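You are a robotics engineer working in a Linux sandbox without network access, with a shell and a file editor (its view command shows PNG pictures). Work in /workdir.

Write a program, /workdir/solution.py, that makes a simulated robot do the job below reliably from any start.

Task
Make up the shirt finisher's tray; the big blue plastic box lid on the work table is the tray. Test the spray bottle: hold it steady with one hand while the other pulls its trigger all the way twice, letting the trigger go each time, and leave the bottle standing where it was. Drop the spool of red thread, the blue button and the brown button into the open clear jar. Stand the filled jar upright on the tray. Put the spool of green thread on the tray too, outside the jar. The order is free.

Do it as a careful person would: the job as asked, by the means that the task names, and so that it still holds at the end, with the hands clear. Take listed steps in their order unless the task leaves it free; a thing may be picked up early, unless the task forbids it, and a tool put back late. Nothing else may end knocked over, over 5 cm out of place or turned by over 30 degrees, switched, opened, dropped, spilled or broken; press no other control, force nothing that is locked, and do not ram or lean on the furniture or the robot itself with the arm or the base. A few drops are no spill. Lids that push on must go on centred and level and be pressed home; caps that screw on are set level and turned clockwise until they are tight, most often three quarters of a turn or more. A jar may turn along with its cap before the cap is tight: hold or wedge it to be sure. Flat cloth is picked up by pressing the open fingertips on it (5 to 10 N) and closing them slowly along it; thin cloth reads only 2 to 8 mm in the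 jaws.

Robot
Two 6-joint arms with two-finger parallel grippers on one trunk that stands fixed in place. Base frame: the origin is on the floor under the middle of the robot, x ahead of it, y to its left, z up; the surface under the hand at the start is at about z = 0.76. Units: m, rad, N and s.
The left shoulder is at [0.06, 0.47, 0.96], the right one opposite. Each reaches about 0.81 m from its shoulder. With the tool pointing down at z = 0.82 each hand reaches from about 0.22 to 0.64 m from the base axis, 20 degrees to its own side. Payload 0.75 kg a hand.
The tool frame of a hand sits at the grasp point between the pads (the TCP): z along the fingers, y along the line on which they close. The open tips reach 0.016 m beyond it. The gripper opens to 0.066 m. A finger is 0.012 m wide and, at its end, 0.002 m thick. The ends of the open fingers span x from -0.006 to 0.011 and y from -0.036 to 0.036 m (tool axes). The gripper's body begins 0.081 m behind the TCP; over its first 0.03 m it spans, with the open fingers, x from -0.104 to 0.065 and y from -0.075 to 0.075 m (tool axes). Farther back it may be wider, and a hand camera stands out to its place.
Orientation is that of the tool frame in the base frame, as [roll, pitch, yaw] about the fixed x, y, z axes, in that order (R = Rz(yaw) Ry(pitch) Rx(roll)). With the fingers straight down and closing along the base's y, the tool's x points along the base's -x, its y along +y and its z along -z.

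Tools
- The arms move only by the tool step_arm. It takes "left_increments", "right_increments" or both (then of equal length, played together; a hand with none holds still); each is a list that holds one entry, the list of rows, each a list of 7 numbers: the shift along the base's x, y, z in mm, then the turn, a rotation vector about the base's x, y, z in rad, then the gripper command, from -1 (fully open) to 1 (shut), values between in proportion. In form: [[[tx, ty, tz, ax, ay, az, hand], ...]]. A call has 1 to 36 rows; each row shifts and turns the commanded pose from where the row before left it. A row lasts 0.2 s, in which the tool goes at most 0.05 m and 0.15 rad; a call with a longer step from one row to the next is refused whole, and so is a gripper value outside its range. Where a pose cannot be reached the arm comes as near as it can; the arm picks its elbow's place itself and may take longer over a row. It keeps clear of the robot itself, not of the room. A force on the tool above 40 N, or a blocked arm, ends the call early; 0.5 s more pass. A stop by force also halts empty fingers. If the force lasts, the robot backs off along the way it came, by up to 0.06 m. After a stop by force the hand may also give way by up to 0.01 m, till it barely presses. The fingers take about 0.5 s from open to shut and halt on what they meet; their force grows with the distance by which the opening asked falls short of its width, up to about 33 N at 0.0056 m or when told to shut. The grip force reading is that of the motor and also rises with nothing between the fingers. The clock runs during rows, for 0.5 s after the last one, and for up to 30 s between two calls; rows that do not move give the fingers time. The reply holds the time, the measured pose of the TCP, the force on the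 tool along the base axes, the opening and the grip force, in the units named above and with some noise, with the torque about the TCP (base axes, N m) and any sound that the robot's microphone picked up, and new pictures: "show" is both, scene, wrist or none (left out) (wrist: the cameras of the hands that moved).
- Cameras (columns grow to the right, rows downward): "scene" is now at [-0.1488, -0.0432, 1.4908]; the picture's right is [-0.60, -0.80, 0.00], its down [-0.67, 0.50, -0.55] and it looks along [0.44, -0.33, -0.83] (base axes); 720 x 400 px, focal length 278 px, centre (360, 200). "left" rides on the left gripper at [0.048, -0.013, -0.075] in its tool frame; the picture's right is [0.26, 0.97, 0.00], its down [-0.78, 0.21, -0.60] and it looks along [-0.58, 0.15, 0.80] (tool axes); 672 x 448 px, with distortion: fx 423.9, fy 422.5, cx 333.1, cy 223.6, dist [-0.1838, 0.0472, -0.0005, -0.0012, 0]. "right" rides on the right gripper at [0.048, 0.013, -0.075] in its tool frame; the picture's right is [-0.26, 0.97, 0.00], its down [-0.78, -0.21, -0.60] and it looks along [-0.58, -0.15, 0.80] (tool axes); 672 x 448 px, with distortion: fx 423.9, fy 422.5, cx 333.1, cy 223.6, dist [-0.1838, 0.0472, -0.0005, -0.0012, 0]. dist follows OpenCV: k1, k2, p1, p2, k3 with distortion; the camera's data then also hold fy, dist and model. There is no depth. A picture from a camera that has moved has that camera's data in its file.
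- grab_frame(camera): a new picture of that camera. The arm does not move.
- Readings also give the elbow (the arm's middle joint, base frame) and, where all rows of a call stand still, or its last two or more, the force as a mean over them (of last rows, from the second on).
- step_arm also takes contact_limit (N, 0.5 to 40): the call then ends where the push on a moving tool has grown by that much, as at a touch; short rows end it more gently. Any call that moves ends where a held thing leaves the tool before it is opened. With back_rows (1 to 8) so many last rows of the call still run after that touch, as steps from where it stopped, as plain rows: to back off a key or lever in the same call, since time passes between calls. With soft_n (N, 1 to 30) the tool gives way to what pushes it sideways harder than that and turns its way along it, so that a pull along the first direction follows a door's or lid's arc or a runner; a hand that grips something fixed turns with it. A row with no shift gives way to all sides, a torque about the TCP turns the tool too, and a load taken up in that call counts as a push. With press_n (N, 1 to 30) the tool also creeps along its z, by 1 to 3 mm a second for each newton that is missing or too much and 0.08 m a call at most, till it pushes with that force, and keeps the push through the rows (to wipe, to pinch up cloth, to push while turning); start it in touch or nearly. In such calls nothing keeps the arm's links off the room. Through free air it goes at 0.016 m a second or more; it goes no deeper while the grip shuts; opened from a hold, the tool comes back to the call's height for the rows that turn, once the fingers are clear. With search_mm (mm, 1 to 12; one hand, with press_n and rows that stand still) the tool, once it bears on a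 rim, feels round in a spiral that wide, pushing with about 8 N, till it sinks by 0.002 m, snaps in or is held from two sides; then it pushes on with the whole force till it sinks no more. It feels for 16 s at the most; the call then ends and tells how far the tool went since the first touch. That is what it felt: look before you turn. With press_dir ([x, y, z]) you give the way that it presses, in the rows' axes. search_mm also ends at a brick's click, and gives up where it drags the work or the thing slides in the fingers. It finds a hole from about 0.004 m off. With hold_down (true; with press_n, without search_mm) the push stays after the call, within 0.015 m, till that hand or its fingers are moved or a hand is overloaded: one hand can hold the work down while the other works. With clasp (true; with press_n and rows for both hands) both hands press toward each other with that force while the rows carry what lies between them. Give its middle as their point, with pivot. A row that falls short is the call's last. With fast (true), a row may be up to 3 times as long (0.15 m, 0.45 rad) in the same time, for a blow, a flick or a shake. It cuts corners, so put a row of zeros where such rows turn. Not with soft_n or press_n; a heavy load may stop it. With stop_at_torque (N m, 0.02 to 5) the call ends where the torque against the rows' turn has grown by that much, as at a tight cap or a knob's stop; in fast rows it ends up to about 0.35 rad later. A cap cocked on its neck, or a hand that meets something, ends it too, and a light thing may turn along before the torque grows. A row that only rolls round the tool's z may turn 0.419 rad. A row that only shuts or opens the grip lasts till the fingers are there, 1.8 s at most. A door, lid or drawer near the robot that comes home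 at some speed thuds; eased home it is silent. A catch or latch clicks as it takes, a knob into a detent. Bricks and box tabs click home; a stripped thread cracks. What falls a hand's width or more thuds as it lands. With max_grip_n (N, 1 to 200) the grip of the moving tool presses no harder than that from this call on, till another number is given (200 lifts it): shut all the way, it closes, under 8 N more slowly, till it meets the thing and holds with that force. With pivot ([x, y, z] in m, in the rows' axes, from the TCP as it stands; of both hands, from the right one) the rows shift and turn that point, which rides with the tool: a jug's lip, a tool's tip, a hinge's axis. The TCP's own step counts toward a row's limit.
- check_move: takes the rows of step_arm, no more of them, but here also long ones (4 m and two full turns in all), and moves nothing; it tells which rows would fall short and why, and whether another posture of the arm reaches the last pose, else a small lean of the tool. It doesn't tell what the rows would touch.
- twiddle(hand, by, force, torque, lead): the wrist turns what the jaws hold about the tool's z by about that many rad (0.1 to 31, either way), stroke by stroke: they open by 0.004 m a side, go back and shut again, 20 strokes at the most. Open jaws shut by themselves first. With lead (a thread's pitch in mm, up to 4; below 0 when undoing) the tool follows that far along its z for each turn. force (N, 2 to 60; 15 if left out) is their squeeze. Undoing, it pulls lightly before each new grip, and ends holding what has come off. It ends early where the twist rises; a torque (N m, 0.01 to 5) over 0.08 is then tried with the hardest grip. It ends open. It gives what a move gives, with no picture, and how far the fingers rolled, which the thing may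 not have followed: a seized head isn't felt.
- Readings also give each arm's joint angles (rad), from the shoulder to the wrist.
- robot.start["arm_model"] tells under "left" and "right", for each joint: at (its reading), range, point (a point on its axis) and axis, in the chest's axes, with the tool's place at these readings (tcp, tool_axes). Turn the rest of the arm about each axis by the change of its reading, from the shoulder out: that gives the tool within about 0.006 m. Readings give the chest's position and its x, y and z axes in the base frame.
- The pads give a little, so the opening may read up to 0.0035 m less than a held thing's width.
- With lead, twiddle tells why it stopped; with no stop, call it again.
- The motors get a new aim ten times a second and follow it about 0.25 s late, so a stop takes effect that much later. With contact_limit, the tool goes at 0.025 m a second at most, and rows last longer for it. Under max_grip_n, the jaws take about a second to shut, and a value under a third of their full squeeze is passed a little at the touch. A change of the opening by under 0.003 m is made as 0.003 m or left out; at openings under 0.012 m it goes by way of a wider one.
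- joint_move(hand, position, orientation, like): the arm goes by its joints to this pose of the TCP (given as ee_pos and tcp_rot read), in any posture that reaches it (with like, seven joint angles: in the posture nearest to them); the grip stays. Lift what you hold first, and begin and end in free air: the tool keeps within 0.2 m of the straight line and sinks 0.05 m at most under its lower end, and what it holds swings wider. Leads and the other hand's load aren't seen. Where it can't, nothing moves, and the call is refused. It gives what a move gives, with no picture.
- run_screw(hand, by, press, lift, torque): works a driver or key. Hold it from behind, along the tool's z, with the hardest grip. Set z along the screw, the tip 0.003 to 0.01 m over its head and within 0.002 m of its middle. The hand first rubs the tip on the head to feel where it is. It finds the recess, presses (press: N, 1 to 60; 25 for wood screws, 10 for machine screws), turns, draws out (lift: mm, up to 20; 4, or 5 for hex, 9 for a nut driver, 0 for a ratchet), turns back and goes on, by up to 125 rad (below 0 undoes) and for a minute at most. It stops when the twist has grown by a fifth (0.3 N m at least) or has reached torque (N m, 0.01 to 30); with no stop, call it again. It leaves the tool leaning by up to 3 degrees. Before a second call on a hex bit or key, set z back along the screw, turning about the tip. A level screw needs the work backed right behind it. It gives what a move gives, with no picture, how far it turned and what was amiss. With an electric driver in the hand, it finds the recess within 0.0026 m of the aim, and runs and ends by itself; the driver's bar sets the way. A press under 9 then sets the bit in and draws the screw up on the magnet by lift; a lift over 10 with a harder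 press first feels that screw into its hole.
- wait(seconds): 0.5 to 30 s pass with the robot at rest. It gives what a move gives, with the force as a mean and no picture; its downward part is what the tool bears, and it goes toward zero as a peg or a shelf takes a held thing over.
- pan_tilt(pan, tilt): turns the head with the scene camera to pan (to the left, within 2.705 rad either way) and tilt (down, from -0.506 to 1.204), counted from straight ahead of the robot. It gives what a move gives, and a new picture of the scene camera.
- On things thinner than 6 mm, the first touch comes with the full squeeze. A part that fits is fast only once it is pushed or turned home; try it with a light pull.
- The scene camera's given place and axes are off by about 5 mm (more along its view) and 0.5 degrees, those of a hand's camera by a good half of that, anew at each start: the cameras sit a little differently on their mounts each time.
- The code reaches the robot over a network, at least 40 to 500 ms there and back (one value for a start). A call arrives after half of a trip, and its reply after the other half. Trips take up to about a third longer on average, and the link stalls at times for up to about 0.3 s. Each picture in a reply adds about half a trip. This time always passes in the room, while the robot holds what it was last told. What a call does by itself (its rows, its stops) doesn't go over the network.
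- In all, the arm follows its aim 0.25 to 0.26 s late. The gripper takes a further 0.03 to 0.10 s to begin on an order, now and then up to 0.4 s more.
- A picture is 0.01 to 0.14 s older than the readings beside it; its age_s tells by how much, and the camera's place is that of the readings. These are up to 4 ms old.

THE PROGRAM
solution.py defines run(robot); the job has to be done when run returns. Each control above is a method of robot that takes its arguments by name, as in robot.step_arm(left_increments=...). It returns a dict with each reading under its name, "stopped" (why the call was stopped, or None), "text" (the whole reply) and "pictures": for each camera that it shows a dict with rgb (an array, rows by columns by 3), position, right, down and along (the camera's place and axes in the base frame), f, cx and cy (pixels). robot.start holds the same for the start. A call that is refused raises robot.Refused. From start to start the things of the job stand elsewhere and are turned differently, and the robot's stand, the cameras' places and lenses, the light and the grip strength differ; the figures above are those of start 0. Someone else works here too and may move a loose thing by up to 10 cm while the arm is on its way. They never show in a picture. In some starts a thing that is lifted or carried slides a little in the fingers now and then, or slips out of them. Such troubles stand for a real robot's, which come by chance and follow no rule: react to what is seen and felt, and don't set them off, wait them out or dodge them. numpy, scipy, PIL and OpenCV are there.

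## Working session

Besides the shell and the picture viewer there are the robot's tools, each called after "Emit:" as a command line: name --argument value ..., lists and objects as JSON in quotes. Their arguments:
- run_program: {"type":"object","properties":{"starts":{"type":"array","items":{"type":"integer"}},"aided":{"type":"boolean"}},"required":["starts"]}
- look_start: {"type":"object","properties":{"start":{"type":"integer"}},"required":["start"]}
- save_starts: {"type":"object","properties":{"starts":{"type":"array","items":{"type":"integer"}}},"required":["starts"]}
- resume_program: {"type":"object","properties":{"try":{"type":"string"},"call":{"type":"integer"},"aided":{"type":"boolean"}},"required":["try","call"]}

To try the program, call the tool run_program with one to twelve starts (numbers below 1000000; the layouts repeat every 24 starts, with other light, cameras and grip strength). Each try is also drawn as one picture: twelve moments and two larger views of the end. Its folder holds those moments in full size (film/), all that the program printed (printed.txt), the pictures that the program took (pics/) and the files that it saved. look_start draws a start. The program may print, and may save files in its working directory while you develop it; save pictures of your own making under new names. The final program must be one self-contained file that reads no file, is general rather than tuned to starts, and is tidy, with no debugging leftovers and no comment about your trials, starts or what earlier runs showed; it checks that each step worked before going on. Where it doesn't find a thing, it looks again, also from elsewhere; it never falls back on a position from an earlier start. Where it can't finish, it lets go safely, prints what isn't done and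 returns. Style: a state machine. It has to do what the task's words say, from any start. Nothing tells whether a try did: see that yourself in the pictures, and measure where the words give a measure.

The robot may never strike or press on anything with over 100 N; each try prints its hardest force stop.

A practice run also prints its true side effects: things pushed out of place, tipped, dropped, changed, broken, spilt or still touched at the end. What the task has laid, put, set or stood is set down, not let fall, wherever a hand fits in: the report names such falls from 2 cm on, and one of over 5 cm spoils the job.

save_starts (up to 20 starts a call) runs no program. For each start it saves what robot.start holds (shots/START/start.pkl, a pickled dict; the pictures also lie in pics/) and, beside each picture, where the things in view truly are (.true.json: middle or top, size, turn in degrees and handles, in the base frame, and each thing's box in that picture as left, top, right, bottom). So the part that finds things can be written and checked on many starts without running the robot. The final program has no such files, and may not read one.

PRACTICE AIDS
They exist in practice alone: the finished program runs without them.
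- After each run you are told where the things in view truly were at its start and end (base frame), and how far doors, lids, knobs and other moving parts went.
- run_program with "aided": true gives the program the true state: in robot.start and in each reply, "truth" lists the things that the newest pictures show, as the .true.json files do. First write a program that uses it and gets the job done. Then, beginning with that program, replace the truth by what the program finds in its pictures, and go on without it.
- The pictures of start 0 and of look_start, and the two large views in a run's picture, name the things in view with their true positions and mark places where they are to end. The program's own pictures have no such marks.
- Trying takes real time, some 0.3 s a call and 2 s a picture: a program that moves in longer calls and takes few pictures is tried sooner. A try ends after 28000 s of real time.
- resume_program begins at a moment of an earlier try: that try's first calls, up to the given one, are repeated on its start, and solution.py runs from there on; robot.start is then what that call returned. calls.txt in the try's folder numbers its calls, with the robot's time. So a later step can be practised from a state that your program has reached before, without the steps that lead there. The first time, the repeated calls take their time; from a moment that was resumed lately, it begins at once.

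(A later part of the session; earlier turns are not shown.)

Emit:
run_program --starts '[0,2,4,19]' --aided true

```text
start 0: the program ran to its end; ended at 506 s after 225 calls; force stops 0; side effects: none; picture: runs/014_start0/film.png
truly, at the start (base frame, m): spray bottle middle [0.41, -0.11, 0.86], turned -180.0 degrees; spray trigger middle [0.375, -0.129, 0.967], turned to -0.0 degrees (shut 0.0, open 20.0); thread spool middle [0.31, -0.149, 0.781], turned -165.0 degrees; pin jar middle [0.337, -0.226, 0.826], turned -86.0 degrees; button middle [0.262, -0.234, 0.762], turned -87.0 degrees; button middle [0.365, -0.313, 0.762], turned -10.0 degrees; box lid middle [0.6, -0.19, 0.772], turned -90.0 degrees; thread spool middle [0.341, -0.027, 0.781], turned 89.0 degrees; iron heat dial middle [0.307, 0.457, 0.853], turned to 0.0 degrees (shut 0.0, open 270.0); iron middle [0.3, 0.455, 0.867], turned -166.0 degrees; spray head middle [0.398, -0.114, 0.892], turned 180.0 degrees; folded white shirt middle [0.417, 0.24, 0.795], its own corners (two of the hem, then the upper outer ends) [[0.584, 0.267, 0.792], [0.581, 0.212, 0.793], [0.52, 0.257, 0.791], [0.516, 0.214, 0.796]], the middle of its top edge [0.606, 0.237, 0.789], 26% lying open; hang tag middle [0.516, 0.254, 0.803], its own corners [[0.55, 0.219, 0.8], [0.528, 0.301, 0.8], [0.483, 0.289, 0.803], [0.505, 0.207, 0.803]], 100% lying open; stiff black shirt middle [0.458, 0.26, 0.779], turned -87.0 degrees; tag string middle [0.541, 0.197, 0.802]
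truly, at the end (base frame, m): spray bottle middle [0.409, -0.114, 0.86], turned -170.0 degrees; spray trigger middle [0.378, -0.138, 0.967], turned to -0.0 degrees (shut 0.0, open 20.0); thread spool middle [0.31, -0.149, 0.781], turned -165.0 degrees; pin jar middle [0.337, -0.226, 0.826], turned -86.0 degrees; button middle [0.262, -0.234, 0.762], turned -87.0 degrees; button middle [0.365, -0.313, 0.762], turned -10.0 degrees; box lid middle [0.6, -0.19, 0.772], turned -90.0 degrees; thread spool middle [0.341, -0.027, 0.781], turned 89.0 degrees; iron heat dial middle [0.307, 0.457, 0.853], turned to 0.0 degrees (shut 0.0, open 270.0); iron middle [0.3, 0.455, 0.867], turned -166.0 degrees; spray head middle [0.399, -0.12, 0.892], turned -170.0 degrees; folded white shirt middle [0.417, 0.24, 0.795], its own corners (two of the hem, then the upper outer ends) [[0.584, 0.267, 0.792], [0.581, 0.212, 0.793], [0.52, 0.257, 0.791], [0.516, 0.214, 0.796]], the middle of its top edge [0.606, 0.237, 0.789], 26% lying open
truly, parts that move: spray trigger turns from 0 (shut) to 20 (open) degrees: -0 at the start, -0 to 20 on the way, -0 at the end; iron heat dial turns from 0 (shut) to 270 (open) degrees: 0 at the start, 0 to 0 on the way, 0 at the end
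", line 1130, in run
    state = state()
  File "solution.py", line 1442, in choose
    steps = [step for step in self.open_steps() if self.setbacks[step] < 7]
                              ~~~~~~~~~~~~~~~^^
  File "solution.py", line 1703, in <lambda>
    Job.open_steps = lambda self: ["spray test"] * (self.pulls < 2 and self.setbacks["spray test"] < 2) + ["bottle"] * self.bottle_astray()
                                                                                                          ~~~~~~~~~~~^~~~~~~~~~~~~~~~~~~~~~
TypeError: can't multiply sequence by non-int of type 'numpy.bool'

cpu 47

start 2: the program ran to its end; ended at 380 s after 179 calls; force stops 0; side effects: none; picture: runs/014_start2/film.png
truly, at the start (base frame, m): spray bottle middle [0.41, -0.06, 0.86], turned 180.0 degrees; spray trigger middle [0.375, -0.079, 0.967], turned to -0.0 degrees (shut 0.0, open 20.0); thread spool middle [0.322, -0.096, 0.781], turned 85.0 degrees; pin jar middle [0.377, -0.197, 0.826], turned -59.0 degrees; button middle [0.331, -0.316, 0.762], turned -34.0 degrees; button middle [0.284, -0.324, 0.762], turned -12.0 degrees; box lid middle [0.6, -0.14, 0.772], turned -90.0 degrees; thread spool middle [0.289, -0.041, 0.781], turned 84.0 degrees; iron heat dial middle [0.307, 0.507, 0.853], turned to 0.0 degrees (shut 0.0, open 270.0); iron middle [0.3, 0.505, 0.867], turned -166.0 degrees; spray head middle [0.398, -0.064, 0.892], turned 180.0 degrees; folded white shirt middle [0.417, 0.289, 0.795], its own corners (two of the hem, then the upper outer ends) [[0.585, 0.317, 0.792], [0.581, 0.262, 0.793], [0.52, 0.307, 0.791], [0.516, 0.264, 0.796]], the middle of its top edge [0.607, 0.287, 0.789], 26% lying open; hang tag middle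 [0.516, 0.304, 0.803], its own corners [[0.55, 0.269, 0.8], [0.528, 0.351, 0.8], [0.483, 0.339, 0.803], [0.505, 0.257, 0.803]], 100% lying open; stiff black shirt middle [0.458, 0.31, 0.779], turned -87.0 degrees; stiff black shirt middle [0.445, 0.278, 0.766], turned -89.0 degrees
truly, at the end (base frame, m): spray bottle middle [0.412, -0.071, 0.86], turned -166.0 degrees; spray trigger middle [0.382, -0.098, 0.967], turned to -0.0 degrees (shut 0.0, open 20.0); thread spool middle [0.322, -0.096, 0.781], turned 85.0 degrees; pin jar middle [0.377, -0.197, 0.826], turned -59.0 degrees; box lid middle [0.6, -0.14, 0.772], turned -90.0 degrees; thread spool middle [0.289, -0.041, 0.781], turned 84.0 degrees; spray head middle [0.401, -0.079, 0.892], turned -166.0 degrees; cloth offcut middle [0.249, 0.147, 0.761], its own corners [[0.234, 0.176, 0.76], [0.227, 0.093, 0.76], [0.269, 0.107, 0.761], [0.264, 0.207, 0.761]], 100% lying open; folded white shirt middle [0.417, 0.289, 0.795], its own corners (two of the hem, then the upper outer ends) [[0.585, 0.317, 0.792], [0.581, 0.262, 0.793], [0.52, 0.307, 0.791], [0.516, 0.264, 0.796]], the middle of its top edge [0.607, 0.287, 0.789], 26% lying open; hang tag middle [0.516, 0.304, 0.803], its own corners [[0.55, 0.269, 0.8], [0.528, 0.351, 0.8], [0.483, 0.339, 0.803], [0.505, 0.257, 0.803]], 100% lying open; stiff black shirt middle [0.445, 0.278, 0.766], turned -89.0 degrees; stiff black shirt middle [0.458, 0.31, 0.779], turned -87.0 degrees
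truly, parts that move: spray trigger turns from 0 (shut) to 20 (open) degrees: -0 at the start, -0 to 20 on the way, -0 at the end; iron heat dial turns from 0 (shut) to 270 (open) degrees: 0 at the start, 0 to 0 on the way, 0 at the end
the trigger is not where it should be
spray test: the trigger is not where it should be
", line 1130, in run
    state = state()
  File "solution.py", line 1442, in choose
    steps = [step for step in self.open_steps() if self.setbacks[step] < 7]
                              ~~~~~~~~~~~~~~~^^
  File "solution.py", line 1703, in <lambda>
    Job.open_steps = lambda self: ["spray test"] * (self.pulls < 2 and self.setbacks["spray test"] < 2) + ["bottle"] * self.bottle_astray()
                                                                                                          ~~~~~~~~~~~^~~~~~~~~~~~~~~~~~~~~~
TypeError: can't multiply sequence by non-int of type 'numpy.bool'

cpu 44

start 4: the program ran to its end; ended at 336 s after 214 calls; force stops 0; side effects: none; picture: runs/014_start4/film.png
truly, at the start (base frame, m): spray bottle middle [0.41, -0.06, 0.86], turned 180.0 degrees; spray trigger middle [0.375, -0.079, 0.967], turned to -0.0 degrees (shut 0.0, open 20.0); thread spool middle [0.32, -0.089, 0.781], turned -151.0 degrees; pin jar middle [0.411, -0.178, 0.826], turned -141.0 degrees; button middle [0.281, -0.22, 0.762], turned -70.0 degrees; button middle [0.355, -0.301, 0.762], turned -34.0 degrees; box lid middle [0.617, -0.213, 0.772], turned -89.0 degrees; thread spool middle [0.257, -0.11, 0.781], turned 122.0 degrees; iron heat dial middle [0.307, 0.507, 0.853], turned to 0.0 degrees (shut 0.0, open 270.0); iron middle [0.3, 0.505, 0.867], turned -166.0 degrees; spray head middle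 [0.398, -0.064, 0.892], turned 180.0 degrees; folded white shirt middle [0.417, 0.289, 0.795], its own corners (two of the hem, then the upper outer ends) [[0.585, 0.317, 0.792], [0.581, 0.262, 0.793], [0.52, 0.307, 0.791], [0.516, 0.264, 0.796]], the middle of its top edge [0.607, 0.287, 0.789], 26% lying open; hang tag middle [0.516, 0.304, 0.803], its own corners [[0.55, 0.269, 0.8], [0.528, 0.351, 0.8], [0.483, 0.339, 0.803], [0.505, 0.257, 0.803]], 100% lying open; stiff black shirt middle [0.458, 0.31, 0.779], turned -87.0 degrees
truly, at the end (base frame, m): spray bottle middle [0.412, -0.059, 0.86], turned -172.0 degrees; spray trigger middle [0.38, -0.083, 0.967], turned to -0.0 degrees (shut 0.0, open 20.0); thread spool middle [0.32, -0.089, 0.781], turned -151.0 degrees; pin jar middle [0.411, -0.178, 0.826], turned -141.0 degrees; button middle [0.281, -0.22, 0.762], turned -70.0 degrees; button middle [0.355, -0.301, 0.762], turned -34.0 degrees; box lid middle [0.617, -0.213, 0.772], turned -89.0 degrees; thread spool middle [0.257, -0.11, 0.781], turned 122.0 degrees; spray head middle [0.401, -0.065, 0.892], turned -172.0 degrees; cloth offcut middle [0.249, 0.147, 0.761], its own corners [[0.234, 0.176, 0.76], [0.227, 0.093, 0.76], [0.269, 0.107, 0.761], [0.264, 0.207, 0.761]], 100% lying open; folded white shirt middle [0.417, 0.289, 0.795], its own corners (two of the hem, then the upper outer ends) [[0.585, 0.317, 0.792], [0.581, 0.262, 0.793], [0.52, 0.307, 0.791], [0.516, 0.264, 0.796]], the middle of its top edge [0.607, 0.287, 0.789], 26% lying open; hang tag middle [0.516, 0.304, 0.803], its own corners [[0.55, 0.269, 0.8], [0.528, 0.351, 0.8], [0.483, 0.339, 0.803], [0.505, 0.257, 0.803]], 100% lying open; stiff black shirt middle [0.458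, 0.31, 0.779], turned -87.0 degrees
truly, parts that move: spray trigger turns from 0 (shut) to 20 (open) degrees: -0 at the start, -0 to 20 on the way, -0 at the end; iron heat dial turns from 0 (shut) to 270 (open) degrees: 0 at the start, 0 to 0 on the way, 0 at the end
 is not a number from -1 to 1
spray test: a move of the right arm was refused: -1.0020202020202023 is not a number from -1 to 1
spray test: a move of the right arm was refused: -1.0020202020202023 is not a number from -1 to 1
spray test: a move of the right arm was refused: -1.0020202020202023 is not a number from -1 to 1
spray test: a move of the right arm was refused: -1.0020202020202023 is not a number from -1 to 1
spray test: a move of the right arm was refused: -1.0020202020202023 is not a number from -1 to 1
spray test: a move of the right arm was refused: -1.0020202020202023 is not a number from -1 to 1
spray test: a move of the right arm was refused: -1.0020202020202023 is not a number from -1 to 1
spray test: a move of the right arm was refused: -1.0020202020202023 is not a number from -1 to 1
spray test: a move of the right arm was refused: -1.0020202020202023 is not a number from -1 to 1
spray test: a move of the right arm was refused: -1.0020202020202023 is not a number from -1 to 1
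spray test: a move of the right arm was refused: -1.0020202020202023 is not a number from -1 to 1
spray test: a move of the right arm was refused: -1.0020202020202023 is not a number from -1 to 1
spray test: a move of the right arm was refused: -1.0020202020202023 is not a number from -1 to 1
spray test: a move of the right arm was refused: -1.0020202020202023 is not a number from -1 to 1
spray test: a move of the right arm was refused: -1.0020202020202023 is not a number from -1 to 1
spray test: a move of the right arm was refused: -1.0020202020202023 is not a number from -1 to 1
spray test: a move of the right arm was refused: -1.0020202020202023 is not a number from -1 to 1
spray test: a move of the right arm was refused: -1.0020202020202023 is not a number from -1 to 1
spray test: a move of the right arm was refused: -1.0020202020202023 is not a number from -1 to 1
lution.py", line 1636, in report
    print("Not done: " + ", ".join(self.open_steps()) if self.open_steps() else "The job is done.")
                                                         ~~~~~~~~~~~~~~~^^
  File "solution.py", line 1703, in <lambda>
    Job.open_steps = lambda self: ["spray test"] * (self.pulls < 2 and self.setbacks["spray test"] < 2) + ["bottle"] * self.bottle_astray()
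                                                                                                          ~~~~~~~~~~~^~~~~~~~~~~~~~~~~~~~~~
TypeError: can't multiply sequence by non-int of type 'numpy.bool'

cpu 47

start 19: the program ran to its end; ended at 216 s after 64 calls; force stops 0; side effects: none; picture: runs/014_start19/film.png
truly, at the start (base frame, m): spray bottle middle [0.41, -0.26, 0.86], turned -180.0 degrees; spray trigger middle [0.375, -0.279, 0.967], turned to -0.0 degrees (shut 0.0, open 20.0); thread spool middle [0.304, -0.409, 0.781], turned -119.0 degrees; pin jar middle [0.393, -0.465, 0.826], turned -132.0 degrees; button middle [0.309, -0.523, 0.762], turned 59.0 degrees; button middle [0.313, -0.468, 0.762], turned 8.0 degrees; box lid middle [0.6, -0.34, 0.772], turned -90.0 degrees; thread spool middle [0.319, -0.312, 0.781], turned 84.0 degrees; spray head middle [0.398, -0.264, 0.892], turned 180.0 degrees; iron heat dial middle [0.307, 0.307, 0.853], turned to 0.0 degrees (shut 0.0, open 270.0); iron middle [0.3, 0.305, 0.867], turned -166.0 degrees
truly, at the end (base frame, m): spray bottle middle [0.41, -0.26, 0.86], turned -180.0 degrees; spray trigger middle [0.375, -0.279, 0.967], turned to -0.0 degrees (shut 0.0, open 20.0); thread spool middle [0.304, -0.409, 0.781], turned -119.0 degrees; pin jar middle [0.393, -0.465, 0.826], turned -132.0 degrees; button middle [0.309, -0.523, 0.762], turned 59.0 degrees; button middle [0.313, -0.468, 0.762], turned 8.0 degrees; box lid middle [0.6, -0.34, 0.772], turned -90.0 degrees; thread spool middle [0.319, -0.312, 0.781], turned 84.0 degrees; spray head middle [0.398, -0.264, 0.892], turned 180.0 degrees; iron heat dial middle [0.307, 0.307, 0.853], turned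 to 0.0 degrees (shut 0.0, open 270.0); iron middle [0.3, 0.305, 0.867], turned -166.0 degrees
truly, parts that move: spray trigger turns from 0 (shut) to 20 (open) degrees: -0 at the start, -0 to -0 on the way, -0 at the end; iron heat dial turns from 0 (shut) to 270 (open) degrees: 0 at the start, 0 to 0 on the way, 0 at the end
spray test: the right hand touched something on its way
The job is done.
cpu 44
```

```bash
cd /workdir; for s in 0 2 4; do echo == $s; grep -h "VARIANT\|pinch open 30\|STOPPED\|^>> [a-z]\|inhand\|hold " runs/014_start$s/notes.txt | uniq | cut -c1-165 | grep -v refused | head -40; done; echo == 19; grep -v "confirm [rgjt]\|confirm b[lr]" runs/014_start19/notes.txt | cut -c1-150 | sed -n 8,30p
```

```text
== 0
51 hold bottle left -105 85 [-0.57  0.81  1.32 -1.66  1.27  2.13] 2.74
0 VARIANT 0.201 0.24
71 inhand sprayer [ 0.7  0.1 -4.2] e1.19 c0.48 s1.00
74 inhand sprayer [ 0.5  0.1 -5.1] e0.96 c0.50 s0.95
84 pinch open 30.0 gap 51.1 err [-2.2  0.5  1.3] rot [-0. -0.  0.] F [-8.  8. -1.] G 32.3 | ang 20.0 b [0.409, -0.111, 0.86] -180.0 0
0 VARIANT 0.201 0.14
92 inhand sprayer [ 0.9  0.1 -4. ] e1.23 c0.48 s1.00
96 inhand sprayer [ 0.7  0.1 -4.4] e1.04 c0.51 s0.96
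106 pinch open 30.0 gap 49.9 err [-0.9  0.3  0.4] rot [ 0. -0.  1.] F [-7. 12. -2.] G 32.0 | ang 20.0 b [0.411, -0.111, 0.86] -179.0 0
0 VARIANT 0.201 0.32
114 inhand sprayer [ 2.1  0.2 -4. ] e1.19 c0.48 s1.00
119 inhand sprayer [ 1.7  0.2 -4.4] e1.04 c0.50 s0.96
129 pinch open 30.0 gap 51.5 err [-1.6 -0.7  0.8] rot [ 0. -0.  1.] F [-11.  10.  -2.] G 32.7 | ang 20.0 b [0.411, -0.111, 0.86] -178.0 0
0 VARIANT 0.196 0.14
138 inhand sprayer [-0.3 -0.  -3.4] e1.22 c0.52 s0.99
143 inhand sprayer [-0.6 -0.1 -3.4] e1.19 c0.51 s0.97
153 pinch open 30.0 gap 49.7 err [-2.4  0.3  0.3] rot [-0. -0.  0.] F [-9. 11. -0.] G 32.1 | ang 20.0 b [0.41, -0.111, 0.86] -178.0 0
0 VARIANT 0.196 0.24
161 inhand sprayer [ 0.6  0.1 -3.7] e1.21 c0.48 s1.00
165 inhand sprayer [ 0.4  0.1 -4.3] e1.07 c0.48 s0.97
175 pinch open 30.0 gap 51.5 err [0.2 1.9 2.1] rot [-0. -0. -0.] F [-6. 12.  0.] G 33.0 | ang 16.0 b [0.407, -0.115, 0.861] -174.0 1
0 VARIANT 0.201 0.24
184 inhand sprayer [-0.2 -0.  -2.2] e0.93 c0.51 s1.00
189 inhand sprayer [-0.3 -0.  -2.8] e0.92 c0.52 s0.96
200 pinch open 30.0 gap 48.8 err [-0.9  2.4  1.2] rot [-0. -0. -0.] F [-6.  6.  2.] G 32.5 | ang 20.0 b [0.408, -0.115, 0.86] -170.0 1
>> cpu 47
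== 2
52 hold bottle left -120 85 [-0.45  1.01  0.9  -1.46  1.61  1.92] 3.11
0 VARIANT 0.201 0.24
69 inhand sprayer [-4.2 -0.6 -0.3] e1.40 c0.54 s0.93
71 inhand sprayer [-4.  -0.6  0.2] e1.19 c0.45 s0.96
77 STOPPED stopped in row 1 (right hand): the held thing left the tool; the commanded pose is now the measured one
81 pinch open 30.0 gap 50.0 err [-2.5  1.5 -0. ] rot [-0.  0. -0.] F [ 0.  9. -1.] G 32.6 | ang 20.0 b [0.413, -0.061, 0.861] -178.0 2
0 VARIANT 0.201 0.14
93 inhand sprayer [-3.6 -0.6  0.3] e1.08 c0.50 s0.94
102 inhand sprayer [-1.6 -0.2  0.7] e0.94 c0.46 s0.96
108 STOPPED stopped in row 1 (right hand): the held thing left the tool; the commanded pose is now the measured one
109 STOPPED stopped in row 1 (right hand): the held thing left the tool; the commanded pose is now the measured one
113 pinch open 30.0 gap 49.0 err [-2.2  0.5 -0.4] rot [ 0.  0. -0.] F [ 1.  7. -3.] G 29.0 | ang 19.8 b [0.417, -0.059, 0.863] -173.0 3
0 VARIANT 0.201 0.32
124 inhand sprayer [1.2 0.2 0.6] e0.87 c0.52 s0.95
131 inhand sprayer [-0.5 -0.1  0.5] e0.77 c0.46 s0.95
144 STOPPED stopped in row 1 (right hand): the held thing left the tool; the commanded pose is now the measured one
148 pinch open 30.0 gap 49.2 err [-0.3  2.2  0.7] rot [-0.  0.  0.] F [ 1.  7. -1.] G 33.0 | ang 20.0 b [0.415, -0.065, 0.861] -167.0 2
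0 VARIANT 0.196 0.14
160 inhand sprayer [2.4 0.4 1.8] e0.65 c0.65 s0.94
>> the trigger is not where it should be
>> spray test: the trigger is not where it should be
>> cpu 44
== 4
52 hold bottle left -120 75 [-0.47  0.94  0.86 -1.3   1.56  1.8 ] 2.57
0 VARIANT 0.201 0.24
68 inhand sprayer [-2.  -0.3 -2.1] e1.22 c0.57 s0.94
70 inhand sprayer [-1.9 -0.3 -3.6] e1.09 c0.42 s0.95
81 pinch open 30.0 gap 50.9 err [-3.1  1.1  0.3] rot [ 0. -0.  0.] F [-7. 11. -4.] G 32.7 | ang 20.0 b [0.408, -0.06, 0.86] -178.0 1
0 VARIANT 0.201 0.14
90 inhand sprayer [-0.7 -0.1 -2.3] e1.20 c0.58 s0.95
94 inhand sprayer [-0.8 -0.1 -2. ] e1.10 c0.46 s0.95
105 pinch open 30.0 gap 49.8 err [-2.5  1.1  0.5] rot [ 0. -0.  0.] F [-4. 13. -2.] G 29.8 | ang 19.7 b [0.408, -0.06, 0.86] -176.0 0
0 VARIANT 0.201 0.32
114 inhand sprayer [ 0.2  0.  -2.1] e0.99 c0.61 s0.94
119 inhand sprayer [ 0.4  0.1 -1.8] e0.95 c0.48 s0.95
131 pinch open 30.0 gap 51.7 err [-3.3 -1.  -0.8] rot [-0. -1. -0.] F [-4.  2. -2.] G 32.8 | ang 20.0 b [0.41, -0.06, 0.86] -173.0 0
0 VARIANT 0.196 0.14
140 inhand sprayer [ 1.1  0.2 -1.8] e0.95 c0.60 s0.96
144 inhand sprayer [ 0.8  0.1 -1.7] e0.72 c0.46 s0.97
154 pinch open 30.0 gap 48.6 err [-1.7  1.8 -0.2] rot [ 0. -0.  0.] F [-5. 15. -3.] G 28.0 | ang 19.9 b [0.41, -0.061, 0.86] -172.0 0
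0 VARIANT 0.196 0.24
162 inhand sprayer [ 2.1  0.3 -2. ] e0.96 c0.59 s0.96
168 inhand sprayer [ 1.4  0.2 -2.2] e0.68 c0.50 s0.97
>> the trigger is not where it should be
>> spray test: the trigger is not where it should be
>> cpu 47
== 19
46 explored [-0.   0.2 -0.5  0.8 -1.6 -1.6] [ 2.8 -0.2 -5.4] | [ 1.9 -0.1  0.1 -4.1 -0.3 -0.3] [ 3.5 -2.7  1.8]
50 confirm bottle r sh1.00 e1.52 c0.52 [-1.2 -0.2]
52 hold None -inf
52 hold None -inf
52 hold bottle left -90 75 [-0.75  0.64  1.43 -1.7   0.79  2.02] 1.86
52 hold bottle left -90 75 [-0.81  0.56  1.58  1.33 -0.75 -1.01] 2.35
52 hold bottle left -105 75 [-0.77  0.66  1.39  1.59 -1.01 -1.17] 2.67
52 hold bottle left -105 75 [-0.83  0.58  1.54  1.51 -0.96 -1.08] 2.67
52 hold bottle right 389 0 [ 0.54  0.21  1.25 -0.    1.68  0.03] 3.63
55 confirm bottle r sh0.51 e1.69 c0.00 [-0.5  1.5]
56 STOPPED stopped in row 3 (right hand): the force on the tool changed by as much as was asked; the commanded pose now lies on the row's line, as far
>> spray test: the right hand touched something on its way
63 confirm bottle r sh0.61 e1.40 c0.46 [ 0.6 -3.5]
>> The job is done.
>> cpu 44
```

```bash
cd /workdir; ls dev dev/p; wc -l dev/p/*.py; cat dev/build.sh; cat dev/ed.py
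```

```text
dev:
005_start0_true.pkl
005_start1_true.pkl
ba.py
ba2.py
ba3.py
build.sh
cal_eval.py
dry.py
dry2.sh
e1.py
e2.py
e3.py
ed.py
f_left.png
f_right.png
fake.py
fit1.py
geo.py
harness.py
lib.py
m.png
m2.png
mont.py
only_spray.py
p
p_push
pv.py
rect.py
rl.py
sc_show.py
scenes0.png
scenes1.png
scenes2.png
scenes3.png
scores.py
summ.py
t1.py
t10.py
t11.py
t12.py
t13.py
t14.py
t15.py
t16.py
t17.py
t18.py
t19.py
t2.py
t20.py
t21.py
t22.py
t23.py
t24.py
t25.py
t26.py
t27.py
t28.py
t29.py
t3.py
t30.py
t4.py
t5.py
t6.py
t7.py
t8.py
t9.py
trace.py
variants.py
x1.py
xlib.py
z.png
z2.png

dev/p:
1_base.py
2_arm.py
3_view.py
4_things.py
5_plan.py
6_job.py
  200 dev/p/1_base.py
  172 dev/p/2_arm.py
  188 dev/p/3_view.py
  290 dev/p/4_things.py
  205 dev/p/5_plan.py
  585 dev/p/6_job.py
 1640 total
cd /workdir/dev; cat p/*.py trace.py harness.py $@ > ../solution.py; python3 -c "compile(open('../solution.py').read(),'s','exec')"
def sub(f,a,b):
    f=f if '/' in f or f.endswith('.py') else '/workdir/dev/p/'+{'1':'1_base','2':'2_arm','3':'3_view','4':'4_things','5':'5_plan','6':'6_job'}[f]+'.py'
    s=open(f).read(); assert s.count(a)==1,(f,s.count(a),a); open(f,'w').write(s.replace(a,b))
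```

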